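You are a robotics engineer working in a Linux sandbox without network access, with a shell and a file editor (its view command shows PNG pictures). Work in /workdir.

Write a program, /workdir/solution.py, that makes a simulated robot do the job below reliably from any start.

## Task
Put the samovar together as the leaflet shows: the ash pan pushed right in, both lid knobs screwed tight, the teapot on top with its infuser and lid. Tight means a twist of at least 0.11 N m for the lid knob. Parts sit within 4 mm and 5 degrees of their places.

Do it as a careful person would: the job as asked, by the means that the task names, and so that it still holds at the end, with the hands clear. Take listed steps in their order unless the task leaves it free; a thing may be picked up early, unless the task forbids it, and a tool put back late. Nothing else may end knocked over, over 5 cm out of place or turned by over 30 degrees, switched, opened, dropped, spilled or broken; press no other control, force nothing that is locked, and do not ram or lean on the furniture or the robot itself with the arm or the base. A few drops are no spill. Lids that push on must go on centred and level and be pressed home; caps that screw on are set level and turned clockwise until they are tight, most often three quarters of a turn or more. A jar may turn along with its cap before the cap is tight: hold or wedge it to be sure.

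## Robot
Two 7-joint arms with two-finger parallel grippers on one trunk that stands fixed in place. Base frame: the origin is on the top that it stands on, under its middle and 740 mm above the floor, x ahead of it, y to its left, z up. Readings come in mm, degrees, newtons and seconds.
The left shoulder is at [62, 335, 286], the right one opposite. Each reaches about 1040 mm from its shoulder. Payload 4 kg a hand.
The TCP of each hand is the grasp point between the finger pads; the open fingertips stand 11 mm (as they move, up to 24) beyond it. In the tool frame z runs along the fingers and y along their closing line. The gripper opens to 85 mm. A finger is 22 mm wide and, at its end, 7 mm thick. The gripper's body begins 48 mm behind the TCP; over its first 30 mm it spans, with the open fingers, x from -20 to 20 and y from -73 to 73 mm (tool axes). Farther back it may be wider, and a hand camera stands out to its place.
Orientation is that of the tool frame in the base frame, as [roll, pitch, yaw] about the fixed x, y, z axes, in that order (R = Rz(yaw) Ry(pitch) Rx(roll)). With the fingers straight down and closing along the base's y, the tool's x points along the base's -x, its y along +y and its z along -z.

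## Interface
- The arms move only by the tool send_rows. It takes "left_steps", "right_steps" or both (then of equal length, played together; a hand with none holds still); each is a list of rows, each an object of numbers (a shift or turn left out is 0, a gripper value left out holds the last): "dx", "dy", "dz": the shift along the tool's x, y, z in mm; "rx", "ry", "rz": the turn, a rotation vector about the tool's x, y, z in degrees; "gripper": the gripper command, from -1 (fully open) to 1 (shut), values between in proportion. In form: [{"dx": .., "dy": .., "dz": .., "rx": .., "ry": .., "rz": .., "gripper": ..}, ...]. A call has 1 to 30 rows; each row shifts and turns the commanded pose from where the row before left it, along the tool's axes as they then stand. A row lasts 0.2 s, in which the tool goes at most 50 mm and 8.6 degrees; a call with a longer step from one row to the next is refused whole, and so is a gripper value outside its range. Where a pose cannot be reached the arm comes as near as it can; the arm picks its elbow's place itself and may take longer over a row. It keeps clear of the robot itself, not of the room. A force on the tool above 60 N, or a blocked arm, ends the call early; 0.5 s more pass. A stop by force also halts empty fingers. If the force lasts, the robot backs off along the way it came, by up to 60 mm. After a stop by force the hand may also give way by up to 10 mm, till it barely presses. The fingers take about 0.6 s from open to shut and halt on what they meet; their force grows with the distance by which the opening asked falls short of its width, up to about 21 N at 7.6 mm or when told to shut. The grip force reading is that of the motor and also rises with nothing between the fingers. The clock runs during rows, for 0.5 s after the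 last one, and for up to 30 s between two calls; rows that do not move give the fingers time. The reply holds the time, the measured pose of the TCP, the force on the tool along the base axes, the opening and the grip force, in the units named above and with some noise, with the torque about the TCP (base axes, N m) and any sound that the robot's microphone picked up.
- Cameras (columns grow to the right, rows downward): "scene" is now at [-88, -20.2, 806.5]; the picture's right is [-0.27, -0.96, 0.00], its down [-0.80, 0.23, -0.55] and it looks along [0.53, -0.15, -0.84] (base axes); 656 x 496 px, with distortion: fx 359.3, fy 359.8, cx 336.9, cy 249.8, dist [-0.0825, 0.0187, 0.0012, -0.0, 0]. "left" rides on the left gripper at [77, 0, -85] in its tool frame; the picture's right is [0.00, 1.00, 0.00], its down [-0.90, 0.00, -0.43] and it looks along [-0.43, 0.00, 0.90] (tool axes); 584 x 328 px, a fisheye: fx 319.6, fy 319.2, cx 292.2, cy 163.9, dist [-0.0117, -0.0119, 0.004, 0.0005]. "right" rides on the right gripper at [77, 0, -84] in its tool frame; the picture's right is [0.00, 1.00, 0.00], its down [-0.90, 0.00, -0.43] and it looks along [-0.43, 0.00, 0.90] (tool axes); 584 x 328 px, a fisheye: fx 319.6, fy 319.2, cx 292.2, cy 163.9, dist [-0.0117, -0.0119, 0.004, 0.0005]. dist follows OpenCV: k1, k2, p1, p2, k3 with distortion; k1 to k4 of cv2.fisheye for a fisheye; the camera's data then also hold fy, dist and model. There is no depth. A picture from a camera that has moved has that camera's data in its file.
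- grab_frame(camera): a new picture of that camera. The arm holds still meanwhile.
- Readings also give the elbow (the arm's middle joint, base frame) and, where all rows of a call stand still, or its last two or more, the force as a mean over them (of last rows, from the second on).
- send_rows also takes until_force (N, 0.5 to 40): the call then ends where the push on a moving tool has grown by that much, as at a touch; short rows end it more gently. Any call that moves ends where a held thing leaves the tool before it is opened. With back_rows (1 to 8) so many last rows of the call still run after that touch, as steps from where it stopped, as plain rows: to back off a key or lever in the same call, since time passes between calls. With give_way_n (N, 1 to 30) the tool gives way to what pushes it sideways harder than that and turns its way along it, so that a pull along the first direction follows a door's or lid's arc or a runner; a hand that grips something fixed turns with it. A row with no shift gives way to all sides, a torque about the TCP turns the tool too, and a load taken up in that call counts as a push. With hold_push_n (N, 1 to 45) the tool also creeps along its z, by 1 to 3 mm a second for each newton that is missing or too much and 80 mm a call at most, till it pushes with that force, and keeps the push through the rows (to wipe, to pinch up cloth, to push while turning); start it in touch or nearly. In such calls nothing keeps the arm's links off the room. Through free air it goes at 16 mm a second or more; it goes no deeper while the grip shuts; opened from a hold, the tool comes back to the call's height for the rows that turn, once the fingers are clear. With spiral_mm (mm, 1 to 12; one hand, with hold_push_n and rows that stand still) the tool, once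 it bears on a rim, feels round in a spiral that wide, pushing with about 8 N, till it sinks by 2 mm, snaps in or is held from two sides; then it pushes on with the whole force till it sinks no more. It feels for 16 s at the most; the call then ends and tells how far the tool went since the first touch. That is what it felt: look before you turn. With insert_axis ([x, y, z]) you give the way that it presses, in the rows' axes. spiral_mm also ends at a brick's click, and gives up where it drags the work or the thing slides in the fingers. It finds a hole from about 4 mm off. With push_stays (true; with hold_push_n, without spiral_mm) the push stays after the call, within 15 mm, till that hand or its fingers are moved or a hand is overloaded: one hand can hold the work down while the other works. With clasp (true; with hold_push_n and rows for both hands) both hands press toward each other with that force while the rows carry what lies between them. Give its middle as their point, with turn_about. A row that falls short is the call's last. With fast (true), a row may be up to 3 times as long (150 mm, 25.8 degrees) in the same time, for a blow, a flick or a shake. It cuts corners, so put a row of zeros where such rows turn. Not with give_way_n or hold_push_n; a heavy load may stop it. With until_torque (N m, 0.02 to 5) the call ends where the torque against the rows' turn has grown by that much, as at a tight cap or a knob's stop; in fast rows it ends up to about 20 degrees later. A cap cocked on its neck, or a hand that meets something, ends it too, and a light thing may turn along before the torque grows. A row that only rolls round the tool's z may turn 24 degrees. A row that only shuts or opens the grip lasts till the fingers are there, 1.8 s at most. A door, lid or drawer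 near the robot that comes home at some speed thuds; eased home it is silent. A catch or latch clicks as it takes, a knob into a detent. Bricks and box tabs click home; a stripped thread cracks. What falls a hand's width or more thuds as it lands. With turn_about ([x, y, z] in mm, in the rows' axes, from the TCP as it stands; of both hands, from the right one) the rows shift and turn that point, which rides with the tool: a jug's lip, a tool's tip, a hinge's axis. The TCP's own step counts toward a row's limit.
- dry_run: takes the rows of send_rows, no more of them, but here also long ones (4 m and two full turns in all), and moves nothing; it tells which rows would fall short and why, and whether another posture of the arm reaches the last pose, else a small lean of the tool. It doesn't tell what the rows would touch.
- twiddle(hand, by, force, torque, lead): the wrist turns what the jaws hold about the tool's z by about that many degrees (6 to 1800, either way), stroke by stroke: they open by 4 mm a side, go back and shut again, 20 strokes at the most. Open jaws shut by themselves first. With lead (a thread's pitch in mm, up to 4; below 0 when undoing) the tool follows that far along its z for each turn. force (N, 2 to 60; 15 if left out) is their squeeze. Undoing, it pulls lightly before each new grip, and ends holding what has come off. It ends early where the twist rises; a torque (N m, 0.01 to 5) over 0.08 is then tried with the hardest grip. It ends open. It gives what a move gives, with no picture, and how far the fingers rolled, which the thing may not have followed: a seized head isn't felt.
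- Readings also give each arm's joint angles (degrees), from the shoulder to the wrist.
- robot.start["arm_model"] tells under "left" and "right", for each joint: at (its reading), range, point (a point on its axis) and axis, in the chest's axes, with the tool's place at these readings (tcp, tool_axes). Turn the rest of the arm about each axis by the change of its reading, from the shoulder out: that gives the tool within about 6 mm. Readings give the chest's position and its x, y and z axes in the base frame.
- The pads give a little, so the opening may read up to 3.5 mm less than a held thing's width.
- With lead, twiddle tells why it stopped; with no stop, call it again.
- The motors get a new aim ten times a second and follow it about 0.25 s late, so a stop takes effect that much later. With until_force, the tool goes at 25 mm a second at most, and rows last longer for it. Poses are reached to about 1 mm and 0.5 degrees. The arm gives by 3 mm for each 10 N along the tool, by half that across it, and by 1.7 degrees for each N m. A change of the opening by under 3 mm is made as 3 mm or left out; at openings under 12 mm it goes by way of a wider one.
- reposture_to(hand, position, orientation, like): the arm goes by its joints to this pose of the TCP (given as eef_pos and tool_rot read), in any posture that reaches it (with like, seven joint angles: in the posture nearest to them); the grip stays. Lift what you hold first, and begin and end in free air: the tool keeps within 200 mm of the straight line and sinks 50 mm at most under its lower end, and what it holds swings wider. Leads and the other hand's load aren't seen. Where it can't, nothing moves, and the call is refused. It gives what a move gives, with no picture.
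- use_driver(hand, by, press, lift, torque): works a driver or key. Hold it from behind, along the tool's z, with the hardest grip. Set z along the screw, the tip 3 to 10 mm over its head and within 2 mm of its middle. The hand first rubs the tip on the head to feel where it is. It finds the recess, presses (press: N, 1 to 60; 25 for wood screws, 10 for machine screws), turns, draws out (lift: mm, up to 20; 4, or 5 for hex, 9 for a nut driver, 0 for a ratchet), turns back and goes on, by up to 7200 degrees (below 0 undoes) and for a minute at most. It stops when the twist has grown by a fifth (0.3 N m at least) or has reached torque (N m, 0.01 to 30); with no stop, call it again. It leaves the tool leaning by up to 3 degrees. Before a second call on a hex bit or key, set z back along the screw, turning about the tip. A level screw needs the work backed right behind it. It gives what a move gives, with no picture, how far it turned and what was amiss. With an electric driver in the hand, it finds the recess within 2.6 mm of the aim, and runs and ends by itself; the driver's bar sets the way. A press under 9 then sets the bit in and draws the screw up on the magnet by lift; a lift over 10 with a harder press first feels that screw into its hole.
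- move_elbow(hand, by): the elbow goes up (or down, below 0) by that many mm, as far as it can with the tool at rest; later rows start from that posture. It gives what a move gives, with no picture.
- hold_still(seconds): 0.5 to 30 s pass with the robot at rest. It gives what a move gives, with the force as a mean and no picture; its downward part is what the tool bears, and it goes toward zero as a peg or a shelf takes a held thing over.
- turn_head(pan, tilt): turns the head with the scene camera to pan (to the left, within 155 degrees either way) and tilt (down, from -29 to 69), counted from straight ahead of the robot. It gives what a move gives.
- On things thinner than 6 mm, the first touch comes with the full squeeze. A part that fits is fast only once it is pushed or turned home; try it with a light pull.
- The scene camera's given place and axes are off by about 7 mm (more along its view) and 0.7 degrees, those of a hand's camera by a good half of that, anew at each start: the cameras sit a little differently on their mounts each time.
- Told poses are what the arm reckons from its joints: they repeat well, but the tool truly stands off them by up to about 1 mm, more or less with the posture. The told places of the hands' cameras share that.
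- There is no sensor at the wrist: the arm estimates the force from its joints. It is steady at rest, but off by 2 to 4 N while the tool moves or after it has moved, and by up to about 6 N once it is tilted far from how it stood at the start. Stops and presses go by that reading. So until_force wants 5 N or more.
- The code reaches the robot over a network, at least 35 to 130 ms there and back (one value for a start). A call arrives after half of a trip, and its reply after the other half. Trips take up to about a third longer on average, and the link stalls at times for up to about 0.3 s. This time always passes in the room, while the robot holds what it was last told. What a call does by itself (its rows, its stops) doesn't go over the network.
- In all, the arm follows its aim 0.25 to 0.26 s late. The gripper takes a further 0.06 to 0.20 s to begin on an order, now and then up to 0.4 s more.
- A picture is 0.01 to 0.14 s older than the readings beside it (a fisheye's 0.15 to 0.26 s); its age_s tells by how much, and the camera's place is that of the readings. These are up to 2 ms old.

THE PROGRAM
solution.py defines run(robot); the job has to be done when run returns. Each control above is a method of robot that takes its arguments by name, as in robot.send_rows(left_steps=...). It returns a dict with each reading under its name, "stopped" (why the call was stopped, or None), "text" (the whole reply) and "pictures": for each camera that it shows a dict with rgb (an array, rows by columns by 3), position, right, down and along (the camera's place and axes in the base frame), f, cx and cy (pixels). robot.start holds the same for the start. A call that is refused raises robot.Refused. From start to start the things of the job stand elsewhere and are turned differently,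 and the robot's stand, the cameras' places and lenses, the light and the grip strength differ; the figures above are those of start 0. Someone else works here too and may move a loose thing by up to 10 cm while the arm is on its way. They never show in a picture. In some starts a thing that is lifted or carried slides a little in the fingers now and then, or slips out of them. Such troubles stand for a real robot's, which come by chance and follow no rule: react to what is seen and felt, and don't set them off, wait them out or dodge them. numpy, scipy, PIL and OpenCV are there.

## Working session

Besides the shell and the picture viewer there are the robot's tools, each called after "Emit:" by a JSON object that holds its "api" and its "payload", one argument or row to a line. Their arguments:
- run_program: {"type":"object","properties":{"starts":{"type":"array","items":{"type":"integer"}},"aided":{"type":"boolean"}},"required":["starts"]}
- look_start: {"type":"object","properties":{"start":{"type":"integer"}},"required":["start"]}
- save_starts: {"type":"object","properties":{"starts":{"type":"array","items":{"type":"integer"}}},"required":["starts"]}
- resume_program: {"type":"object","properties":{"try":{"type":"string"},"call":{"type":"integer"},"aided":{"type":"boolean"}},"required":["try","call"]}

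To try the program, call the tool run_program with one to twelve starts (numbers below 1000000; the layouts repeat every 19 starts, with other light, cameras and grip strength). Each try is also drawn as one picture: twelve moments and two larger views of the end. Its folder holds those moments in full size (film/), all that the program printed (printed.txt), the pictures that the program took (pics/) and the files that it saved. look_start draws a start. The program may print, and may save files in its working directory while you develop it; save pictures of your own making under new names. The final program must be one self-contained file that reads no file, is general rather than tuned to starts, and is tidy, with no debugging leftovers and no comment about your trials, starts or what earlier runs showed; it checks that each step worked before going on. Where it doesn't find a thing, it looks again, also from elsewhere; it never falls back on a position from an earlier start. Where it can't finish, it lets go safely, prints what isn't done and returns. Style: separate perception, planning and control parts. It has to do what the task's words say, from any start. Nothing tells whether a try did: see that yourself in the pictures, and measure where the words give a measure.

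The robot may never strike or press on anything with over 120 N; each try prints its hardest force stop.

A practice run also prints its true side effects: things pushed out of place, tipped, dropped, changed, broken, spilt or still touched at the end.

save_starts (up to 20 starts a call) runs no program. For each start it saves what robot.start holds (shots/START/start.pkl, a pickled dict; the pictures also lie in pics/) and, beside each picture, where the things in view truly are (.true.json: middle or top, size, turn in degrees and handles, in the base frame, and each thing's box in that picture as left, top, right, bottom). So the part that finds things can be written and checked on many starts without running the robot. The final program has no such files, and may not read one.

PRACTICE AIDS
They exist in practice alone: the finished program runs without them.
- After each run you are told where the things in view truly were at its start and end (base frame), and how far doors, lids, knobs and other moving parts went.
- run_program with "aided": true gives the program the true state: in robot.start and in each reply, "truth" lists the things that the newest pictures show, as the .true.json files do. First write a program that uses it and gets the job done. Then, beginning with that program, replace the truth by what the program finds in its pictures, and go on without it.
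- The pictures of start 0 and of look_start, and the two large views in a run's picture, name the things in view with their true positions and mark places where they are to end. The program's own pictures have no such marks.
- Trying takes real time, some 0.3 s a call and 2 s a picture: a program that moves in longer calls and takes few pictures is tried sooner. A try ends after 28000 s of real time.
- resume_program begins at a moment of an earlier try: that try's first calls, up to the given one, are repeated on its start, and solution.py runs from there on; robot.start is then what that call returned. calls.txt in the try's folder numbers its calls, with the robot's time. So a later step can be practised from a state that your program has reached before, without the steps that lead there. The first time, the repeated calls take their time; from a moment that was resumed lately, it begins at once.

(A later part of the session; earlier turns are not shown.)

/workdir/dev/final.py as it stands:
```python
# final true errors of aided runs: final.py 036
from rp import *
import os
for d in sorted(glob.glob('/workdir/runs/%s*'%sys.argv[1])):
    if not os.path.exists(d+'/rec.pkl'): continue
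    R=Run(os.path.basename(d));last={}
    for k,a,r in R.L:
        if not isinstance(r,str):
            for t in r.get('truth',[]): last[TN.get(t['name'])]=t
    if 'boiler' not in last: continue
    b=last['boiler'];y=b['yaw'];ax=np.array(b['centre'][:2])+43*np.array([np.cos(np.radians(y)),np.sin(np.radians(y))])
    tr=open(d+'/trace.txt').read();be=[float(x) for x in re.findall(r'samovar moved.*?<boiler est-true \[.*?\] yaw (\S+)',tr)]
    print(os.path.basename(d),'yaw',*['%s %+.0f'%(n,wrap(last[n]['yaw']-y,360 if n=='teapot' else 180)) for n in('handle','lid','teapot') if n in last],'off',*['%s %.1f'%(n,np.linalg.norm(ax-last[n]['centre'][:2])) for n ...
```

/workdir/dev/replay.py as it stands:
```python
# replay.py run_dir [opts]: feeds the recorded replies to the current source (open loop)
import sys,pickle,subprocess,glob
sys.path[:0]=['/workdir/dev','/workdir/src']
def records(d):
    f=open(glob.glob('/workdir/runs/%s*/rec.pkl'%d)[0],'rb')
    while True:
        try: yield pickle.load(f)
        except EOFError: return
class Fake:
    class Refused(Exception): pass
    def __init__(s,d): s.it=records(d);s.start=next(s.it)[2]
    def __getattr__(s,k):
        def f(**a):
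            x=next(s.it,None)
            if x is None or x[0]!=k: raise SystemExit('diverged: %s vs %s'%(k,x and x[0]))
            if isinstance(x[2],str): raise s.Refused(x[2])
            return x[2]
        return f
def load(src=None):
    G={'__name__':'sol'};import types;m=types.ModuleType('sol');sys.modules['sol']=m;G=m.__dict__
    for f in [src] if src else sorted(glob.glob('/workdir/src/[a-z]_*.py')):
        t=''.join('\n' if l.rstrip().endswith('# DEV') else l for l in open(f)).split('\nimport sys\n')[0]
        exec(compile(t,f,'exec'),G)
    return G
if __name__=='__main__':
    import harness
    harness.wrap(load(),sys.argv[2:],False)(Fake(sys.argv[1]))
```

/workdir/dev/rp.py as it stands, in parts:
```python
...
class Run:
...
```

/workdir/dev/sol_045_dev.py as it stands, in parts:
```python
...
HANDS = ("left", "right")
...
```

```bash
cd /workdir; sed -n '/^class World/,$p' src/d_body.py; cat src/f_watch.py
```

```text
class World:
    """What is known to stand where."""
    things: dict = field(default_factory=lambda: {"mast": np.eye(4), "head": np.eye(4)})
    table: tuple = None  # its pose and its half sizes
    fitted: set = field(default_factory=set)  # the parts that are at their seats
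    threaded: set = field(default_factory=set)  # the knobs that were screwed on to their studs

    def changed(self, **poses):
        """A copy with some things elsewhere, or without those given as None."""
        things = {name: T for name, T in {**self.things, **poses}.items() if T is not None}
        return replace(self, things=things)

    def middle(self, name):
        return apply(self.things[name], SHAPES[kind_of(name)].centre)

    def samovar(self, boiler=None):
        """The poses of the boiler and of all that is fitted to it, if need be for another pose of the boiler."""
        change = np.eye(4) if boiler is None else boiler @ inverse(self.things["boiler"])
        return {name: change @ self.things[name] for name in ("boiler", *sorted(self.fitted))}

    def goal(self, seat):
        """Where a part is to sit: as near to its place on the boiler as the part that carries it lets it be."""
        boiler = self.things["boiler"]
        carrier = nearest_alike(seat.on, self.things[seat.on], boiler @ PLACES[seat.on])
        off = (apply(carrier @ inverse(PLACES[seat.on]), seat.place) - apply(boiler, seat.place)) * (1, 1, 0)
        return moved(boiler @ pose(seat.place), unit(off) * max(0.0, np.linalg.norm(off) - seat.play))

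    def offset(self, seat):
        """How a part lies in the frame of its goal."""
        goal = self.goal(seat)
        return inverse(goal) @ nearest_alike(kind_of(seat.name), self.things[seat.name], goal)

    def is_fast(self, seat):
        """Whether a part sticks in its slot or on its thread, so that it can't be lifted."""
        if kind_of(seat.name) not in ("pan", "knob") or seat.on not in self.samovar():
            return False
        offset = self.offset(seat)
        aside, out = np.linalg.norm(np.cross(offset[:3, 3], seat.way)), -offset[:3, 3] @ seat.way
        return seat.name in self.threaded or (aside < 6 and out < seat.depth - 5 and gap(offset, np.eye(4))[1] < 15)

    def turn_lid_with(self, seat):
        """Turns the lid and its knobs to where this knob was seen."""
        lid = self.things["lid"]
        was, seen = (heading(T[:3, 3] - lid[:3, 3]) for T in (self.goal(seat), self.things[seat.name]))
        self.things["lid"] = lid @ turn(Z, seen - was)
        self.things.update({each.name: self.goal(each) for each in SEATS if each.thread and each.name in self.fitted and each != seat})

    def top(self):
        """The top of the samovar."""
        height = max(apply(T, SHAPES[kind_of(name)].skin)[:, 2].max() for name, T in self.samovar().items())
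        return apply(self.things["boiler"], height * Z)

    def inside_table(self, points):
        T, half = self.table
        return (half - np.abs(apply(inverse(T), points)[..., :2])).min(-1)

    def floor(self, points):
        """The height of what a loose part would rest on at these points."""
        if "block" not in self.things:
            return np.zeros(points.shape[:-1])
        return BLOCK[2] * (np.abs(apply(inverse(self.things["block"]), points)[..., :2]) < BLOCK[:2]).all(-1)

    def floors_about(self, point, span):
        return np.unique(self.floor(point + span * np.mgrid[-1:2, -1:2, 0:1].reshape(3, -1).T))

    def has_place(self, name, T):
        """Whether a thing at that pose would rest on the table or the block, clear of the others."""
        shape, others = SHAPES[kind_of(name)], self.changed(**{name: None})
        points = apply(T, np.vstack([shape.skin, shape.centre]))
        borne = np.abs(others.floors_about(points[-1], 5) - points[:, 2].min()).min() < 5
        room = others.room(points[:, None], 0.0)
        return borne and self.inside_table(points[-1]) > -10 and room.min() > -6 and np.median(room) > 2

    def room(self, centres, radii, enough=40.0, table=True):
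        """The least gap between each set of balls and the table or the things on it."""
        points, radii = centres.reshape(-1, 3), np.broadcast_to(radii, centres.shape[:-1]).ravel()
        d = np.minimum(points[:, 2] - radii + (0 if table else enough), enough)
        for name, T in self.things.items():
            shape = SHAPES[kind_of(name)]
            near = np.flatnonzero(np.sum((points - self.middle(name)) ** 2, 1) < (shape.radius + radii + enough) ** 2)
            if len(near):
                d[near] = np.minimum(d[near], shape.distance((points[near] - T[:3, 3]) @ T[:3, :3]) - radii[near])
        return d.reshape(centres.shape[:-1]).min(-1)
from f_vision import *  # DEV

NAMES = ["boiler", "block"] + [seat.name for seat in SEATS]
HAND_MOUNT = np.array([2.5, 2.5, 4.5, 0.4, 0.4, 0.4])
HEAD_MOUNT = np.array([6, 6, 9, 0.8, 0.8, 0.8])


class Watcher:
    """Keeps the world up to date from pictures."""

    def __init__(self):
        self.world = World()
        self.mounts, self.whites = {}, {}
        self.grain = {}  # for each thing, the size of a pixel where it was last measured
        self.lost, self.fallen, self.supposed = set(), set(), set()
        self.vacant = np.empty((0, 3))  # places where a thing was looked for in vain; only a close look may overrule that
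        self.drawings = 0.0  # how many of the leaflet's drawings were made out
        self.spots = np.mgrid[-200:1200:35, -900:900:35, 12:13].reshape(3, -1).T.astype(float)
        self.searched = np.zeros(len(self.spots), bool)

    def picture(self, camera, data, bodies):
        """A picture with the robot masked out. Each body holds an arm's balls, its tool's pose and its opening."""
        picture = Picture(camera, data, self.mounts.get(camera, np.eye(4)))
        for hand, (balls, tool, opening) in bodies.items():
            picture.hide_balls(balls[:14] if hand == camera else balls)
            if hand == camera:
                picture.tool, picture.opening = tool, opening
                if hand not in self.mounts:
                    self.mounts[hand] = shift_to_pads([picture])
                    picture.T = picture.told @ self.mounts[hand]
                picture.hide_fingers()
        if self.world.table is not None:
            picture.balance(self.world, self.whites.get(camera))
            self.whites[camera] = picture.white
        return picture

    def missing(self):
        return [name for name in NAMES[1:] if name not in self.world.things or name in self.lost]

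    def note(self, picture, name, T):
        self.world.things[name] = T
        self.grain[name] = picture.pixel_size(self.world.middle(name))
        self.lost.discard(name)
        self.supposed.discard(name)

    def doubt(self, name):
        """Has the next close look make out anew which way a thing lies."""
        self.grain[name] = max(self.grain[name], 1.2)

    def lose(self, name):
        self.lost.add(name)
        self.world.fitted.discard(name)
        self.fallen.add(kind_of(name))
        self.searched[:] = False

    def suppose_seated(self, name, T):
        """Has the next look at a part's seat tell whether it is there, at about that pose."""
        self.world.things[name] = T
        self.world.fitted.add(name)
        self.supposed.add(name)
        self.lost.discard(name)

    def read_room(self, pictures):
        """Finds the table, the larger things, the leaflet and the wall."""
        world = self.world
        world.table = find_table([picture for picture in pictures if picture.camera == "scene"])
        for picture in pictures:
            picture.balance(world)
            wanted = [name for name in ("boiler", "lid") if name not in world.things]
            for name, T in discover(picture, world, wanted).items() if wanted else ():
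                self.note(picture, name, T)
        self.drawings, world.things["leaflet"] = find_leaflet(pictures, world)
        world.things["wall"] = wall_behind(world.table, world.things["leaflet"])

    def bare_boiler(self, picture):
        """The pose in which a picture shows the boiler before anything is fitted to it, or None."""
        return discover(picture, World(table=self.world.table), ["boiler"]).get("boiler")

    def sight_boiler(self, picture):
        T = self.bare_boiler(picture)
        if T is not None and picture.pixel_size(T[:3, 3]) < 0.8 * self.grain.get("boiler", np.inf):
            self.note(picture, "boiler", T)

    def boiler_has_moved(self, before, after):
        poses = self.bare_boiler(before), self.bare_boiler(after)
        return all(T is not None for T in poses) and gap(*poses)[0] > 8

    def calibrate_hand(self, pictures):
        """Finds how a hand's camera sits on its mount from several views of the boiler, and which way that faces."""
        bare = World(table=self.world.table)
        mount = self.mounts[pictures[0].camera] @ shift_to_pads(pictures)
        for picture in pictures:
            picture.T = picture.told @ mount
            picture.hide_fingers()
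        evidences = [Evidence(picture, bare) for picture in pictures]
        boiler = [Group(["boiler"], self.world.things["boiler"], (8, 8, 0, 0, 0, 5))]
        things = adjust(pictures, {"boiler": boiler[0].pivot}, boiler, (12, 6), HAND_MOUNT)
        T = best_facing(evidences, bare.changed(**things), things["boiler"])
        things = adjust(pictures, {"boiler": T}, boiler, (6, 4, 2), HAND_MOUNT)
        qualities = [judge(picture, things, "boiler").quality for picture in pictures]
        if np.median(qualities) < 0.45 or qualities[-1] < 0.3:
            raise Trouble("the views of the boiler don't agree")
        self.mounts[pictures[0].camera] = inverse(pictures[0].told) @ pictures[0].T
        self.note(pictures[-1], "boiler", things["boiler"])

    def calibrate_head(self, pictures):
        """Finds how the scene camera sits from the things that the hands have seen; forgets what only it has seen."""
        picture, world = pictures[-1], self.world
        seen = self.bare_boiler(picture)
        if seen is not None:
            ways = [apply(T, (0, 0, 120)) - picture.eye for T in (seen, world.things["boiler"])]
            picture.T = pose(picture.eye, swing(*ways) @ picture.T[:3, :3])
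        self.world = world = world.changed(**{name: None for name, grain in self.grain.items() if grain > 1.8})
        adjust([picture], world.things, [Group(list(set(NAMES) & set(world.things)), np.eye(4), np.zeros(6))], (6, 3, 2), HEAD_MOUNT)
        self.mounts["scene"] = inverse(picture.told) @ picture.T
        for each in pictures:
            each.T = each.told @ self.mounts["scene"]

    def review(self, picture):
        """Checks the loose things that a picture shows, and looks in it for those that are missing."""
        world, absent, sought, guesses = self.world, set(), self.missing(), []
        if Faces(picture, {"boiler": world.things["boiler"]}, "boiler").share > 0.6:
            things, verdict = self.fit_samovar(picture, world)
            across = np.cross((things["boiler"] - world.things["boiler"])[:3, 3], unit(world.middle("boiler") - picture.eye))
            if verdict.share > 0.4 and (verdict.quality < 0.25 or np.linalg.norm(across) > 10):
                self.lose("boiler")
                raise Trouble("the samovar is not where it was")
        for name in set(NAMES[1:]) - {*world.fitted, *sought}:
            finer = self.grain[name] / picture.pixel_size(world.middle(name))
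            if Faces(picture, world.things, name).share > (0.35 if finer > 1.5 else 0.6):
                things = adjust([picture], world.things, [level_group(world, name, 3, 4)], (4, 2))
                verdict = judge(picture, things, name)
                if world.middle(name)[2] > MOAT[2]:
                    verdict = verdict.tinged
                if verdict.quality < 0.3:
                    absent.add(name)
                if name in absent or finer > 1.5 or (finer > 0.8 and not verdict.found):
                    sought.append(name)
                    guesses.append((kind_of(name), things[name]))
                elif finer > 0.8:
                    self.note(picture, name, things[name])
        found = discover(picture, world.changed(**dict.fromkeys(sought)), sought, self.fallen, guesses) if sought else {}
        for name, T in found.items():
            middle = apply(T, SHAPES[kind_of(name)].centre)
            if picture.camera != "scene" or not (cdist([middle], self.vacant) < 20).any():
                alikes = [each for each in sought if kind_of(each) == kind_of(name)]
                name = min(alikes, key=lambda each: self.strangeness(each, middle, each in absent))
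                self.note(picture, name, T)
                sought.remove(name)
                if Faces(picture, world.things, name).share < 0.6:
                    self.doubt(name)
        for name in absent.intersection(sought):
            self.vacant = np.vstack([self.vacant, world.middle(name)])
            self.lose(name)
        spots, rays = self.spots, unit(self.spots - picture.eye)
        distance = np.linalg.norm(spots - picture.eye, axis=1)
        self.searched |= picture.shows(spots) & (distance < 520) & (cast_all(world.things, picture.eye, rays)[0] > distance - 40)

    def strangeness(self, name, middle, absent):
        """How unlikely it is that the thing seen there is the one of that name."""
        if name not in self.world.things:
            return 60.0
        distance = np.linalg.norm(middle - self.world.middle(name))
        return min(distance, 50.0) if absent or name in self.lost else distance

    def spot_to_search(self, name):
        """Where to look next for a thing; None when all of the table has been searched."""
        left = ~self.searched & (self.world.inside_table(self.spots) > 0)
        left &= self.world.changed(**{name: None}).room(self.spots[:, None], 0.0) > 5
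        if not left.any():
            return None
        likely = self.world.middle(name if name in self.world.things else "boiler")
        spots = self.spots[left]
        worth = np.exp(-cdist(spots, spots, "sqeuclidean") / 130 ** 2) @ np.exp(-np.linalg.norm(spots - likely, axis=1) / 150)
        return spots[worth.argmax()]

    def give_up_on(self, spot):
        self.searched |= np.linalg.norm(self.spots - spot, axis=1) < 80

    def measure(self, pictures, name):
        """Measures a part from close by."""
        world, kind = self.world, kind_of(name)
        if kind == "lid" and "knob" not in map(kind_of, world.fitted):
            world.things[name] = turned_to_studs(pictures, world.things[name])
        if kind == "teapot" and world.things[name][2, 2] > 0.98:
            world.things[name] = turned_to_spout(pictures, world.things[name])
        if name in world.fitted:
            return self.inspect(pictures, SEAT_OF[name])
        T = world.things[name]
        steady = T[2, 2] > 0.999 and abs(T[2, 3]) < 1
        group = Group([name], pose(world.middle(name)), (3, 3, 0, 0, 0, 6) if steady else (3, 3, 1.5, 3, 3, 6))
        things = adjust(pictures, world.things, [group], (6, 3, 2))
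        if steady and kind == "handle":  # it is so short that the least disagreement between pictures would turn it
            things = adjust(pictures[-1:], things, [group], (3, 2))
        verdicts = [judge(picture, adjust([picture], things, [level_group(world, name, 1, 0)], (4, 2)), name) for picture in pictures]
        if world.middle(name)[2] > MOAT[2]:
            verdicts = [verdict.tinged for verdict in verdicts]
        if not any(verdict.found for verdict in verdicts) or any(v.share > 0.5 and v.quality < 0.3 for v in verdicts):
            self.lose(name)
            raise Trouble(f"the {kind} is not where it was")
        self.note(pictures[-1], name, things[name])

    def fit_samovar(self, picture, world, focus=None):
        """The things of a world with its samovar laid on the picture, most closely about a point, and how well it lies."""
        names = list(world.samovar())
        groups = [Group(names, world.things["boiler"], (5, 5, 0, 0, 0, 3))]
        for loose in world.fitted & {"lid", "teapot"}:
            play = 0.0 if "ring" in names else 0.5
            knobs = [name for name in world.fitted if SEAT_OF[name].thread and SEAT_OF[name].on == loose]
            groups.append(Group([loose, *knobs], world.things[loose], (play, play, 0, 0, 0, 4)))
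        things = adjust([picture], world.things, groups, (7, 3))
        if focus is not None:
            things = adjust([picture], things, [Group(names, pose(focus), (0.7, 0.7, 0, 0, 0, 0), 45.0)], (2,))
        return things, judge_together(picture, things, names)

    def follow_samovar(self, picture, focus=None):
        """Measures the boiler and all that is fitted to it, if the picture shows enough of them."""
        things, verdict = self.fit_samovar(picture, self.world, focus)
        in_view = verdict.share > 0.28
        if in_view and verdict.refuted:
            self.lose("boiler")
            raise Trouble("the samovar is not where it was")
        if in_view or (verdict.edges > 0.5 and gap(things["boiler"], self.world.things["boiler"])[0] < 3):
            self.world.things.update(things)

    def follow_turn(self, picture, point):
        """Measures how the samovar has turned about the point at which it was gripped."""
        names = list(self.world.samovar())
        things = adjust([picture], self.world.things, [Group(names, pose(point), (0.7, 0.7, 0, 0, 0, 3))], (7, 3, 2))
        if judge_together(picture, things, names).quality > 0.35:
            self.world.things.update(things)

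    def sight_samovar(self, picture):
        """Looks for the samovar near where it was, and tells whether it was found."""
        world, T = self.world, self.world.things["boiler"]
        evidence = Evidence(picture, world.changed(**dict.fromkeys(world.samovar())))
        for step, count in (10, 14), (3, 6), (1.5, 3):
            T = moved(T, evidence.slide_group(world.samovar(T), step, count)[1])
        T = self.fit_samovar(picture, world.changed(**world.samovar(T)))[0]["boiler"]
        things, verdict = self.fit_samovar(picture, world.changed(**world.samovar(best_facing([evidence], world, T))))
        if verdict.found:
            world.things.update(things)
        return verdict.found

    def sight_on_samovar(self, pictures, name):
        """Looks for a part that has come to lie in the open boiler or on top of it."""
        world = self.world.changed(**{name: None})
        trials = [(0.0, T, Group([name], pose(apply(T, SHAPES[kind_of(name)].centre)), (3, 3, 3, 5, 5, 5)))
                  for picture in pictures for T in poses_on_samovar(picture, world, kind_of(name))]
        merit, T = best_fit(pictures, world.things, name, trials)
        self.last = merit, T  # DEV
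        if merit > 0.3 and np.mean([judge(picture, {**world.things, name: T}, name).tinged.quality for picture in pictures]) > 0.47:
            self.note(pictures[-1], name, T)

    def in_fingers(self, picture, name, tool, held):
        """How the part in the fingers lies in the tool's frame, given that it may have sunk or swung between them."""
        pads, T = frame(apply(tool, 15 * Z), tool[:3, 1], -Z), tool @ held
        sunk, swung = (Group([name], pads, (4, 0, 0.4, 4 * (name in ("lid", "teapot")), 0, angle)) for angle in (0, 8))
        trials = [(0.1 * bool(drop), moved(T, drop * pads[:3, 0]), sunk) for drop in (0, 5, 10, 15, -5)]
        trials += [(0.2 + 0.05 * bool(drop) + 0.15 * bool(angle), pads @ shift(drop) @ turn(Z, angle) @ inverse(pads) @ T, swung)
                   for drop in (0, 6) for angle in (0, 12, -12, 25, -25)]
        merit, seen = best_fit([picture], self.world.things, name, trials, 0.8)
        return inverse(tool) @ seen if merit > 0.35 else held

    def inspect(self, pictures, seat):
        """Measures a part at its seat, as level if that explains the pictures."""
        world, name = self.world, seat.name
        goal, pivot = world.goal(seat), pose(world.middle(name))
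        T, level = upright(world.things[name], goal[2, 3]), Group([name], pivot, (2, 2, 0, 0, 0, 4))
        if name == "pan":
            starts = [goal @ shift(y=-out) for out in range(0, 60, 6)]
        elif name in world.threaded:
            starts = [world.things["lid"] @ turn(Z, yaw) @ inverse(world.things["lid"]) @ goal for yaw in range(16, -70, -8)]
        elif REPEATS[kind_of(name)] < ROUND:
            starts = [T @ turn(Z, sign * yaw) for yaw in (4, 8, 13, 20) for sign in (1, -1)]
        else:
            starts = [goal]
        merit, T = best_fit(pictures, world.things, name, [(0.0, T, level)] + [(0.03, each, level) for each in starts], 0.85)
        anyhow = Group([name], pivot, (2, 2, 2, 4, 4, 4))
        askew = best_fit(pictures, world.things, name, [(0.15, each, anyhow) for each in (T, moved(goal, 5 * Z), world.things[name])], 0.85)
        merit, T = max((merit, T), askew, key=first)
        if merit < (seat.proof if name in self.supposed else 0.2):
            self.lose("boiler" if name in world.threaded else name)
            raise Trouble(f"the {name} is not at its seat")
        self.note(pictures[-1], name, T)
        if seat.thread and world.is_fast(seat):
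            world.turn_lid_with(seat)
```

```bash
cd /workdir; s=2046; n=$(grep -m1 "STATE knob 1" runs/055_start$s/trace.txt | sed 's/^\[\([0-9]*\).*/\1/'); W=200 dev/log 055_start$s $n | grep -v "send \|repo \|LOOK\|in fingers\|measure" | head -60; sed -i 's/+43\*np/+42.4*np/' dev/final.py; for r in 036 04 054 055; do dev/py dev/final.py $r 2>/dev/null | awk '$15<10' | cut -c1-100; done
```

```text
[235 t445] samovar moved [0.2 -0.57 -0.2] 0.02/0.83/0.67 <boiler [1. 0.5 0.] yaw -0.3 tilt 0.0/0> 
[235 t445] inspect lid None off [0.19 -0.49 0. 0. -0. 0.04] 0.86/0.90/0.98 0.98/0.89/0.98 <lid [-0.4 -0.3 0.1] yaw -0.3 tilt 0.0/0>
[235 t445] STATE knob 1
[236 t445] TAKE knob 1 left table [133. 111.] lean 45 w 21.4 cost 62 [21. 71. 11. 43. 26. 94. 51.] [41. 51. -40. 105. 16. 78. 150.]
[259 t482] STATE knob 1
[260 t482] TAKE knob 1 right seat lean 0 w 21.4 cost 44 [82. 33. -0. 100. 0. 47. 83.] [48. 38. -0. 62. 0. 80. 88.]
[280 t520] samovar moved [-0.04 0.42 0.27] 0.76/0.82/0.93 <boiler [0.9 0.7 0.] yaw -0.1 tilt 0.0/0> <lid est-true [-0.5 -0. 0.1] yaw -0.1 tilt 0.0/0>
[284 t526] samovar moved [-0.16 0.15 -0.13] 0.46/0.96/0.95 <boiler [0.6 0.8 0.] yaw -0.2 tilt 0.0/0> <lid est-true [-0.6 0.6 0.1] yaw -0.1 tilt 0.0/0>
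[287 t532] inserted knob 1 short 3.0
[288 t595] twiddle [440.7 94.4 215.8] [63. 42. 31. 66. -21. 78. -146.] {'stopped': None, 'time_s': 595.4, 'fingers rolled': 1030.0, 'strokes': 6}
[289 t618] twiddle [441.2 97.9 216.5] [41. 41. -14. 64. 9. 76. 21.] {'stopped': 'the twist at the wrist rose to the torque asked for', 'time_s': 617.8, 'fingers rolled': 41.0, 'strokes': 2}
[290 t629] twiddle [439.6 99.4 216.4] [42. 41. -12. 64. 8. 76. 12.] {'stopped': 'the twist at the wrist rose to the torque asked for', 'time_s': 629.2, 'fingers rolled': 2.0, 'strokes': 2}
[291 t629] samovar moved [0.58 -0.18 0.08] 0.69/0.80/0.97 <boiler [1.2 0.9 0.] yaw -0.1 tilt 0.0/0> <lid est-true [0.1 0.9 0.1] yaw 4.7 tilt 0.0/0>
[291 t629] inspect knob 1 None off [-0.44 0.05 -0. 0. -0. -0.] 1.00/0.67/0.73 <knob 1 [-0.4 -0. -0.6] yaw - tilt 0.0/0>
[302 t640] samovar moved [-0.1 -0.02 0.03] 0.66/0.87/0.99 <boiler [1.2 0.8 0.] yaw -0.1 tilt 0.0/0> <lid est-true [-0.4 0.3 0.1] yaw 1.9 tilt 0.0/0>
[302 t640] inspect knob 1 None off [-0.45 0.02 -0. 0. -0. -0.] 1.00/0.67/0.76 1.00/0.69/0.77 <knob 1 [-0.1 -0.3 -0.6] yaw - tilt 0.0/0>
[308 t659] samovar moved [-0.62 -0.61 -0.39] 0.95/0.92/0.97 <boiler [0.8 0.2 0.] yaw -0.5 tilt 0.0/0> <lid est-true [-0.9 -0.5 0.1] yaw -0.2 tilt 0.0/0>
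[308 t659] samovar moved [-0.17 1.02 0.4] 0.94/0.91/0.99 <boiler [0.3 0.8 0.] yaw -0.1 tilt 0.0/0> <lid est-true [-0.9 0.1 0.1] yaw 0.2 tilt 0.0/0>
[308 t659] STATE knob 2
[309 t659] TAKE knob 2 left table [650. -34.] lean 45 w 21.4 cost 62 [-2. 44. -14. 118. 116. 41. 31.] [-6. 66. -45. 68. -5. 42. 82.]
[332 t695] STATE knob 2
[333 t695] TAKE knob 2 left seat lean 0 w 21.4 cost 11 [33. 67. -0. 27. 0. 86. 87.] [21. 30. 0. 76. -0. 74. 83.]
[348 t713] samovar moved [-0.21 -0.89 -0.5] 0.79/0.90/0.97 <boiler [0.4 0.2 0.] yaw -0.6 tilt 0.0/0> <lid est-true [-1.1 -0.6 0.1] yaw 0.1 tilt 0.0/0>
[352 t728] samovar moved [0.76 0.21 0.5] 0.82/0.79/0.95 <boiler [1.1 0.5 0.] yaw -0.1 tilt 0.0/0> <lid est-true [-0.5 -0.2 0.1] yaw 0.4 tilt 0.0/0>
[354 t732] inserted knob 2 short 4.0
[355 t796] twiddle [536.8 148.4 217.2] [-5. 40. -48. 79. 30. 75. 137.] {'stopped': None, 'time_s': 795.7, 'fingers rolled': 1030.0, 'strokes': 6}
[356 t818] twiddle [537. 145.1 216.9] [12. 33. -16. 79. 9. 70. 24.] {'stopped': 'the twist at the wrist rose to the torque asked for', 'time_s': 817.6, 'fingers rolled': 41.0, 'strokes': 3}
[357 t829] twiddle [538.3 143.6 217.] [11. 33. -17. 79. 10. 69. 30.] {'stopped': 'the twist at the wrist rose to the torque asked for', 'time_s': 829.0, 'fingers rolled': 2.0, 'strokes': 2}
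[358 t829] samovar moved [-0.6 -0.1 -0.5] 0.74/0.86/0.92 <boiler [0.5 0.4 0.] yaw -0.6 tilt 0.0/0> <lid est-true [-0.9 0.4 0.1] yaw 0.2 tilt 0.0/0>
[358 t829] inspect knob 2 None off [0.05 -0.01 0. 0. -0. -0.] 1.00/0.72/0.82 <knob 2 [-0.9 0.6 -0.6] yaw - tilt 0.0/0>
[369 t843] samovar moved [-0.29 0.89 -0.04] 0.70/0.84/0.94 <boiler [-0.3 1. 0.] yaw -0.6 tilt 0.0/0> <lid est-true [-0.8 0.6 0.1] yaw 0.2 tilt 0.0/0>
[369 t843] inspect knob 2 None off [-0.09 -0. -0. 0. -0. 0.] 1.00/0.64/0.75 1.00/0.73/0.68 <knob 2 [-0.6 -0.4 -0.6] yaw - tilt 0.0/0>
[373 t852] samovar moved [-0.3 -1.15 0.2] 0.92/0.94/0.99 <boiler [0.1 -0.2 0.] yaw -0.4 tilt 0.0/0> <lid est-true [-0.6 0.2 0.1] yaw 0.0 tilt 0.0/0>
[373 t852] samovar moved [0.69 0.39 -0.06] 0.92/0.92/0.99 <boiler [0.5 0.5 0.] yaw -0.5 tilt 0.0/0> <lid est-true [-0.3 0.7 0.1] yaw 0.0 tilt 0.0/0>
[373 t852] STATE handle
[378 t861] samovar moved [-0.25 -0.6 0.06] 0.61/0.90/0.89 <boiler [0.6 -0.2 0.] yaw -0.4 tilt 0.0/0> <lid est-true [0.3 0.4 0.1] yaw -0.0 tilt 0.0/0>
[378 t861] inspect handle None off [0.1 -0. 0. 0. -0. 0.36] 0.98/0.85/0.92 1.00/0.85/0.87 <handle [-0.4 0.2 -0.1] yaw -0.1 tilt 0.0/0>
[378 t861] STATE ring
[379 t861] TAKE ring left seat lean 15 w 57.6 cost 29 [-16. 26. -22. 126. 6. 44. 154.] [16. 25. 0. 88. -16. 67. 95.]
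[393 t884] STATE ring
[394 t884] TAKE ring left seat lean 15 w 57.6 cost 23 [-15. 26. -22. 125. 6. 45. 154.] [-8. 30. -38. 87. 3. 65. 78.]
[408 t903] samovar moved [0.77 1.03 0.24] 0.63/0.90/0.98 <boiler [0.9 0.9 0.] yaw -0.2 tilt 0.0/0> <lid est-true [-0.8 0.7 0.1] yaw 0.2 tilt 0.0/0>
[410 t905] samovar moved [-0.12 -0.18 0.1] 0.56/0.84/0.98 <boiler [0.9 0.7 0.] yaw -0.1 tilt 0.0/0> <lid est-true [-0.7 0.3 0.1] yaw -0.0 tilt 0.0/0>
[412 t909] inserted ring short -0.0
[417 t913] samovar moved [-0.75 -0.08 -0.32] 0.76/0.94/0.96 <boiler [0.2 0.4 0.] yaw -0.4 tilt 0.0/0> <lid est-true [-1.1 0.3 0.1] yaw -0.1 tilt 0.0/0>
[417 t913] inspect ring None off [0.99 -0.2 0. 0. -0. -0.] 1.00/0.62/0.64 1.00/0.60/0.75 <ring [-0.7 0.2 0.1] yaw - tilt 0.0/0>
[417 t913] STATE teapot
[418 t913] TAKE teapot left seat lean 0 w 51.6 cost 12 [52. 17. 0. 118. -0. 45. 54.] [26. 23. 0. 74. -0. 83. 124.]
[433 t936] samovar moved [-0.21 -0.36 -0.] 0.48/0.89/0.97 <boiler [0.2 0. 0.] yaw -0.4 tilt 0.0/0> <lid est-true [-1.1 -0.1 0.1] yaw 0.2 tilt 0.0/0>
[435 t939] samovar moved [0.38 -0.25 0.19] 0.47/0.90/0.97 <boiler [0.7 -0.1 0.] yaw -0.2 tilt 0.0/0> <lid est-true [-0.7 -0.1 0.1] yaw 0.2 tilt 0.0/0>
[437 t943] inserted teapot short 0.0
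[442 t946] samovar moved [-0.05 1.48 -0.18] 0.45/0.91/0.96 <boiler [-0.2 1.2 0.] yaw -0.4 tilt 0.0/0> <lid est-true [-1.5 1.1 0.1] yaw 0.4 tilt 0.0/0>
[442 t946] inspect teapot None off [-0.46 -0.98 0. 0. -0. 0.58] 1.00/0.64/0.96 1.00/0.61/0.98 <teapot [-1.4 0.2 -0.] yaw 0.2 tilt 0.0/0>
[442 t946] STATE infuser
[443 t946] TAKE infuser left seat lean 15 w 51.6 cost 31 [4. 23. -25. 121. 3. 51. 150.] [17. 15. 0. 79. -13. 77. 59.]
[456 t968] STATE handle
[460 t978] samovar moved [0.17 -1.07 0.11] 0.72/0.88/0.89 <boiler [0.6 0.3 0.] yaw -0.3 tilt 0.0/0> <lid est-true [-0.8 0.3 0.1] yaw 0.4 tilt 0.0/0>
[460 t978] inspect handle None off [0.19 -0.16 -0. -0. 0. 0.69] 0.91/0.78/0.93 1.00/0.80/0.90 <handle [-0.2 0.5 -0.1] yaw 0.4 tilt 0.0/0>
[460 t978] STATE teapot
[466 t991] samovar moved [0.08 -0.58 -0.25] 0.44/0.91/0.90 <boiler [0.8 0. 0.] yaw -0.5 tilt 0.0/0> <lid est-true [-0.4 -0.2 0.1] yaw 0.1 tilt 0.0/0>
036_start224 yaw handle +0 lid -1 teapot +0 off lid 1.1 ring 0.5 teapot 1.1 potlid 1.1 boiler yaw er
036_start237 yaw handle -1 lid +1 teapot +0 off lid 1.5 ring 1.0 teapot 1.0 potlid 1.0 boiler yaw er
036_start238 yaw handle -1 lid +1 teapot +0 off lid 0.6 ring 1.7 teapot 1.4 potlid 1.0 boiler yaw er
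036_start239 yaw handle +0 lid -2 teapot +0 off lid 2.0 ring 1.5 teapot 1.5 potlid 1.0 boiler yaw er
036_start240 yaw handle -2 lid +1 teapot +0 off lid 1.5 ring 1.7 teapot 2.6 potlid 2.5 boiler yaw er
036_start241 yaw handle +3 lid +0 teapot +0 off lid 1.3 ring 2.0 teapot 0.7 potlid 1.9 boiler yaw er
036_start243 yaw handle +2 lid +0 teapot +0 off lid 0.8 ring 1.2 teapot 0.3 potlid 0.3 boiler yaw er
036_start244 yaw handle +0 lid +0 teapot +1 off lid 0.3 ring 1.7 teapot 1.7 potlid 1.7 boiler yaw er
036_start245 yaw handle +2 lid +1 teapot +0 off lid 0.6 ring 0.4 teapot 0.4 potlid 1.4 boiler yaw er
045_start1013 yaw handle +0 lid +0 teapot -1 off lid 1.8 ring 0.5 teapot 1.4 potlid 2.0 boiler yaw e
045_start1029 yaw handle +0 lid -2 teapot +0 off lid 2.0 ring 1.7 teapot 1.7 potlid 2.6 boiler yaw e
045_start1030 yaw handle +0 lid +0 teapot +0 off lid 1.5 ring 0.1 teapot 0.1 potlid 0.9 boiler yaw e
045_start1036 yaw handle +4 lid +0 teapot +0 off lid 2.4 ring 0.4 teapot 0.4 potlid 0.7 boiler yaw e
045_start1042 yaw handle -1 lid +0 teapot +0 off lid 2.0 ring 0.3 teapot 0.3 potlid 0.3 boiler yaw e
045_start1044 yaw handle +1 lid +3 teapot +0 off lid 1.6 ring 1.3 teapot 1.9 potlid 0.6 boiler yaw e
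045_start1050 yaw handle +0 lid -1 teapot +0 off lid 0.8 ring 0.8 teapot 0.8 potlid 0.8 boiler yaw e
045_start1057 yaw handle -2 lid +0 teapot +0 off lid 0.2 ring 0.9 teapot 0.9 potlid 1.5 boiler yaw e
045_start1068 yaw handle +0 lid -1 teapot +0 off lid 1.5 ring 1.5 teapot 1.5 potlid 1.5 boiler yaw e
045_start1074 yaw handle +0 lid +1 teapot +0 off lid 1.4 ring 1.2 teapot 1.3 potlid 1.3 boiler yaw e
045_start242 yaw handle +1 lid -1 teapot +1 off lid 0.6 ring 1.7 teapot 1.5 potlid 1.5 boiler yaw er
046_start252 yaw handle +89 lid +0 teapot +1 off lid 0.6 ring 0.6 teapot 0.6 potlid 407.1 boiler yaw
046_start253 yaw handle +64 lid +0 teapot +0 off lid 1.5 ring 0.6 teapot 0.6 potlid 539.6 boiler yaw
046_start254 yaw handle -66 lid +0 teapot -1 off lid 0.7 ring 2.6 teapot 2.9 potlid 560.7 boiler yaw
054_start2018 yaw handle +1 lid +0 teapot +1 off lid 1.9 ring 0.9 teapot 0.9 potlid 0.9 boiler yaw e
054_start2020 yaw handle -1 lid +0 teapot +171 off lid 0.8 ring 1.4 teapot 2.1 potlid 1.4 boiler yaw
054_start2024 yaw handle -1 lid +0 teapot +0 off lid 1.2 ring 0.8 teapot 1.3 potlid 0.2 boiler yaw e
054_start2030 yaw handle +1 lid -1 teapot -1 off lid 1.4 ring 0.9 teapot 0.9 potlid 0.9 boiler yaw e
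054_start2031 yaw handle +0 lid +0 teapot +0 off lid 2.0 ring 1.1 teapot 1.1 potlid 0.4 boiler yaw e
054_start2032 yaw handle +1 lid -2 teapot +1 off lid 1.5 ring 1.0 teapot 1.0 potlid 0.5 boiler yaw e
054_start2033 yaw handle +1 lid +0 teapot +0 off lid 0.7 ring 0.7 teapot 0.7 potlid 1.6 boiler yaw e
054_start2034 yaw handle -1 lid +0 teapot +0 off lid 0.7 ring 0.7 teapot 0.7 potlid 2.6 boiler yaw e
055_start2035 yaw handle +0 lid +0 teapot +0 off lid 0.6 ring 0.6 teapot 1.3 potlid 0.6 boiler yaw e
055_start2036 yaw handle +0 lid -1 teapot +1 off lid 1.0 ring 1.3 teapot 1.3 potlid 1.3 boiler yaw e
055_start2037 yaw handle +1 lid +1 teapot +1 off lid 0.1 ring 0.1 teapot 1.0 potlid 0.9 boiler yaw e
055_start2040 yaw handle +0 lid -1 teapot +0 off lid 0.5 ring 1.3 teapot 2.3 potlid 0.6 boiler yaw e
055_start2041 yaw handle +1 lid +2 teapot +0 off lid 1.6 ring 0.8 teapot 0.6 potlid 0.6 boiler yaw e
055_start2042 yaw handle +0 lid -2 teapot -1 off lid 1.3 ring 1.6 teapot 1.6 potlid 2.3 boiler yaw e
055_start2043 yaw handle +0 lid +1 teapot +0 off lid 0.8 ring 1.3 teapot 0.4 potlid 0.4 boiler yaw e
055_start2044 yaw handle +0 lid -1 teapot -1 off lid 1.0 ring 3.1 teapot 4.0 potlid 2.2 boiler yaw e
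055_start2045 yaw handle +1 lid -1 teapot -1 off lid 1.3 ring 3.1 teapot 3.1 potlid 1.9 boiler yaw e
055_start2046 yaw handle +0 lid -4 teapot +0 off lid 2.0 ring 1.7 teapot 0.7 potlid 1.7 boiler yaw e
```

```bash
cd /workdir; W=200 dev/log 055_start2046 443 | grep -v "send \|in fingers\|measure" | cut -c1-190 | head -60; cat > dev/_a.py <<'E'
from rp import *
R=Run('055_start2046');last=None
for n,(k,a,r) in enumerate(R.L):
    if isinstance(r,str) or n<230: continue
    t={TN.get(t['name']):t for t in r.get('truth',[])}
    if 'lid' in t and 'boiler' in t:
        v=(t['lid']['yaw'],t['boiler']['yaw'],t['lid']['centre'])
        if v!=last: print(n,v)
        last=v
E
dev/py dev/_a.py
```

```text
[443 t946] TAKE infuser left seat lean 15 w 51.6 cost 31 [4. 23. -25. 121. 3. 51. 150.] [17. 15. 0. 79. -13. 77. 59.]
[456 t968] repo left at [347.2 174.6 224.7] err [-33.2 12.7 -183.8] F [-0.1 0.9 -0.7] op 0.0 thud stopped (left hand): the held thing left the tool; the commanded pose (array([9., 9., -14., 
[456 t968] STATE handle
[456 t968] LOOK AT [397.51 69.25 107.38]
[460 t978] samovar moved [0.17 -1.07 0.11] 0.72/0.88/0.89 <boiler [0.6 0.3 0.] yaw -0.3 tilt 0.0/0> <lid est-true [-0.8 0.3 0.1] yaw 0.4 tilt 0.0/0>
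[460 t978] inspect handle None off [0.19 -0.16 -0. -0. 0. 0.69] 0.91/0.78/0.93 1.00/0.80/0.90 <handle [-0.2 0.5 -0.1] yaw 0.4 tilt 0.0/0>
[460 t978] STATE teapot
[460 t978] LOOK AT [477.59 114.06 284.56]
[466 t991] samovar moved [0.08 -0.58 -0.25] 0.44/0.91/0.90 <boiler [0.8 0. 0.] yaw -0.5 tilt 0.0/0> <lid est-true [-0.4 -0.2 0.1] yaw 0.1 tilt 0.0/0>
[466 t991] inspect teapot None off [-0.46 0.57 0. 0. -0. 0.53] 1.00/0.78/0.97 1.00/0.81/0.98 <teapot [-1.2 0.2 -0.] yaw -0.0 tilt 0.0/0>
[466 t991] STATE infuser
[467 t991] review scene changed [] missing ['infuser']
[467 t991] LOOK AT [325. 185. 12.]
[469 t997] review left changed [] missing ['infuser']
[469 t997] LOOK AT [465. 290. 12.]
[471 t1000] review left changed [] missing ['infuser']
[471 t1000] LOOK AT [150. -25. 12.]
[473 t1004] review left changed [] missing ['infuser']
[473 t1004] LOOK AT [535. -60. 12.]
[475 t1008] review left changed [] missing ['infuser']
[475 t1008] LOOK AT [325. -200. 12.]
[475 t1008] LOOK AT [-25. 220. 12.]
[478 t1018] review left changed [] missing ['infuser']
[478 t1018] LOOK AT [745. -60. 12.]
[480 t1028] repo left at [372.1 243.8 417.5] err [0.2 -0. 0.2] F [-1. 0.9 -0.3] op 0.0 (array([14., 1., -1., 85., -0., 94., -71.]), array([26., 1., 12., 85., -1., 94., -70.]))
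[483 t1034] review right changed [] missing ['infuser']
[483 t1034] LOOK AT [605. 395. 12.]
[486 t1042] review left changed ['infuser 332'] missing []
[486 t1042] TAKE infuser left table [235. 110.] lean 60 w 51.6 cost 56 [-20. 59. 0. 54. -22. 83. -15.] [-22. 53. -38. 122. -24. 52. 142.]
[510 t1089] STATE infuser
[511 t1089] TAKE infuser left seat lean 15 w 51.6 cost 29 [23. 24. -23. 119. -2. 50. 136.] [22. 12. 0. 84. -6. 70. 24.]
[526 t1112] samovar moved [0.35 -0.23 -0.09] 0.37/0.87/0.97 <boiler [1.2 0. 0.] yaw -0.6 tilt 0.0/0> <lid est-true [0. -0.2 0.1] yaw 0.2 tilt 0.0/0>
[528 t1114] samovar moved [-0.16 0.33 0.06] 0.36/0.81/0.97 <boiler [0.9 0.2 0.] yaw -0.6 tilt 0.0/0> <lid est-true [-0.3 -0. 0.1] yaw 0.1 tilt 0.0/0>
[532 t1121] inserted infuser short 0.4
[537 t1125] samovar moved [0.03 0.84 0.16] 0.40/0.89/0.97 <boiler [0.6 0.8 0.] yaw -0.4 tilt 0.0/0> <lid est-true [-0.7 0.7 0.1] yaw 0.2 tilt 0.0/0>
[537 t1125] inspect infuser None off [0.15 -0.7 -0. 0. -0. 0.] 1.00/0.75/0.95 1.00/0.84/0.94 <infuser [0.2 -0.2 0.2] yaw - tilt 0.0/0>
[537 t1125] STATE potlid
[538 t1125] TAKE potlid left seat lean 30 w 14.8 cost 59 [-2. 28. -21. 131. 0. 52. 161.] [17. 3. 0. 101. -18. 50. 36.]
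[551 t1149] repo left at [223.7 165.7 149.6] err [-22.5 99.4 -65.3] F [0.2 0.1 -0.4] op 0.0 stopped (left hand): the held thing left the tool; the commanded pose (array([8., 16., -33., 115.,
[551 t1149] STATE potlid
[552 t1149] review scene changed ['potlid 36'] missing []
[552 t1149] TAKE potlid left seat lean 15 w 14.8 cost 36 [27. 23. -25. 127. 5. 46. 155.] [-4. 29. -36. 66. 1. 90. 91.]
[566 t1169] samovar moved [0. -0.24 0.02] 0.38/0.96/0.97 <boiler [0.7 0.6 0.] yaw -0.4 tilt 0.0/0> <lid est-true [-0.6 0.5 0.1] yaw 0.0 tilt 0.0/0>
[568 t1171] samovar moved [-0.14 0.29 0.14] 0.38/0.88/0.97 <boiler [0.5 0.7 0.] yaw -0.3 tilt 0.0/0> <lid est-true [-0.8 0.7 0.1] yaw 0.1 tilt 0.0/0>
[570 t1176] inserted potlid short -1.3
[575 t1179] samovar moved [-0.11 -0.34 -0.35] 0.44/0.94/0.98 <boiler [0.5 0.6 0.] yaw -0.6 tilt 0.0/0> <lid est-true [-0.8 0.4 0.1] yaw 0.0 tilt 0.0/0>
[575 t1179] inspect potlid None off [0.52 -0.27 0. 0. -0. -0.] 0.95/0.74/0.98 1.00/0.58/0.98 <potlid [-0.6 -0.2 0.1] yaw - tilt 0.0/0>
[578 t1191] The samovar is assembled.
[578 t1191] END real 2210 s
230 (-149.0, 31.0, [489.0, 122.0, 170.0])
231 (-149.0, 31.0, [490.0, 122.0, 170.0])
288 (-153.0, 31.0, [490.0, 120.0, 170.0])
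289 (-151.0, 31.0, [489.0, 123.0, 170.0])
290 (-156.0, 31.0, [490.0, 122.0, 170.0])
296 (-152.0, 31.0, [491.0, 121.0, 170.0])
354 (-151.0, 31.0, [491.0, 122.0, 170.0])
355 (-152.0, 31.0, [489.0, 123.0, 170.0])
356 (-153.0, 31.0, [489.0, 120.0, 170.0])
357 (-156.0, 31.0, [489.0, 120.0, 170.0])
362 (-154.0, 31.0, [488.0, 122.0, 170.0])
363 (-149.0, 31.0, [488.0, 123.0, 170.0])
365 (-149.0, 31.0, [488.0, 122.0, 170.0])
380 (-150.0, 31.0, [490.0, 123.0, 170.0])
381 (-153.0, 31.0, [490.0, 123.0, 170.0])
```

```bash
cd /workdir; W=250 dev/log 055_start2046 373 394; cat > dev/_a.py <<'E'
from rp import *
R=Run('055_start2046')
for n in range(373,386):
    k,a,r=R.L[n]
    if k=='grab_frame': print(n,a);continue
    print(n,k,a.get('hand',list(a)[0]),*[(r[h+'_eef_pos'],r[h+'_tool_rot'],r[h+'_opening'],np.round(r[h+'_joint angles'])) for h in HANDS],r['stopped'],r.get('sound'))
E
dev/py dev/_a.py
```

```text
[373 t852] samovar moved [-0.3 -1.15 0.2] 0.92/0.94/0.99 <boiler [0.1 -0.2 0.] yaw -0.4 tilt 0.0/0> <lid est-true [-0.6 0.2 0.1] yaw 0.0 tilt 0.0/0>
[373 t852] samovar moved [0.69 0.39 -0.06] 0.92/0.92/0.99 <boiler [0.5 0.5 0.] yaw -0.5 tilt 0.0/0> <lid est-true [-0.3 0.7 0.1] yaw 0.0 tilt 0.0/0>
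[373 t852] STATE handle
[373 t852] LOOK AT [398.23 68.33 107.38]
[378 t861] samovar moved [-0.25 -0.6 0.06] 0.61/0.90/0.89 <boiler [0.6 -0.2 0.] yaw -0.4 tilt 0.0/0> <lid est-true [0.3 0.4 0.1] yaw -0.0 tilt 0.0/0>
[378 t861] inspect handle None off [0.1 -0. 0. 0. -0. 0.36] 0.98/0.85/0.92 1.00/0.85/0.87 <handle [-0.4 0.2 -0.1] yaw -0.1 tilt 0.0/0>
[378 t861] STATE ring
[379 t861] TAKE ring left seat lean 15 w 57.6 cost 29 [-16. 26. -22. 126. 6. 44. 154.] [16. 25. 0. 88. -16. 67. 95.]
[386 t877] send left at [294.4 294.2 54.7] err [-0.3 -0.6 -0.4] F [1.4 0. 0.9] op 71.5 
[387 t877] measure ring [285.4 292. 15.9] 1.00/0.76/0.95 1.00/0.68/0.96 <ring [0.4 1. -0.1] yaw - tilt 0.0/0>
[389 t879] send left at [287.5 292.7 27.7] err [-0.2 0. -0.3] F [0.8 1.1 0.6] op 71.5 
[393 t884] repo left at [287.4 292.5 97.9] err [-101.1 84.4 -233.8] F [0.2 1. -0.7] op 0.0 stopped (left hand): the held thing left the tool; the commanded pose (array([-0., 12., -15., 90., -7., 85., 118.]), array([-18., 25., -26., 129., 7., 42., 151
[393 t884] Trouble: stopped (left hand): the held thing left the tool; the commanded pose is now the measured one
[393 t884] STATE ring
[394 t884] TAKE ring left seat lean 15 w 57.6 cost 23 [-15. 26. -22. 125. 6. 45. 154.] [-8. 30. -38. 87. 3. 65. 78.]
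373 {'camera': 'left'}
374 reposture_to left ([397.7, 68.5, 427.3], [179.9, 0.0, -134.9], 35.6, array([39., 16.,  2., 65., -0., 99., 98.])) ([471.8, -328.5, 438.6], [179.9, -0.1, 89.8], 35.6, array([ -1.,  14.,  -1.,  66.,   0., 100.,  90.])) None None
375 reposture_to left ([397.6, 68.3, 207.0], [179.9, 0.1, -134.9], 35.6, array([37., 22., -1., 99.,  0., 60., 97.])) ([471.9, -328.5, 438.7], [179.8, -0.1, 89.8], 35.6, array([ -1.,  14.,  -1.,  66.,   0., 100.,  90.])) None None
376 {'camera': 'left'}
377 reposture_to left ([397.5, 68.3, 207.1], [179.8, 0.1, -78.6], 35.6, array([37., 22., -0., 98.,  0., 60., 41.])) ([471.9, -328.5, 438.7], [179.9, -0.1, 89.8], 35.6, array([ -1.,  14.,  -1.,  66.,   0., 100.,  90.])) None None
378 {'camera': 'left'}
379 {'camera': 'scene'}
380 send_rows left_steps ([396.9, 67.7, 207.2], [179.8, 0.1, -78.7], 71.2, array([37., 22., -0., 98.,  0., 60., 41.])) ([471.9, -328.5, 438.7], [179.8, -0.1, 89.8], 35.6, array([ -1.,  14.,  -1.,  66.,   0., 100.,  90.])) None None
381 reposture_to left ([284.8, 144.3, 208.7], [141.9, 3.2, -115.4], 71.5, array([31., 33., -7., 94., -2., 91., 77.])) ([471.9, -328.5, 438.7], [179.9, -0.1, 89.8], 35.6, array([ -1.,  14.,  -1.,  66.,   0., 100.,  90.])) None None
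382 reposture_to left ([311.1, 226.6, 144.1], [158.3, -16.1, -135.7], 71.5, array([  9.,  29., -13., 110.,   1.,  68., 116.])) ([471.9, -328.4, 438.7], [179.9, -0.1, 89.8], 35.6, array([ -1.,  14.,  -1.,  66.,   0., 100.,  90.])) None None
383 reposture_to left ([306.7, 298.8, 100.2], [-179.9, -15.0, -165.0], 71.5, array([-17.,  26., -24., 126.,   7.,  44., 153.])) ([471.9, -328.4, 438.7], [179.9, -0.1, 89.8], 35.6, array([ -1.,  14.,  -1.,  66.,   0., 100.,  90.])) None None
384 {'camera': 'left'}
385 send_rows left_steps ([299.7, 296.3, 76.3], [-179.9, -15.1, -165.0], 71.5, array([-15.,  29., -23., 128.,   9.,  39., 151.])) ([471.8, -328.5, 438.7], [179.8, -0.1, 89.8], 35.6, array([ -1.,  14.,  -1.,  66.,   0., 100.,  90.])) None None
```

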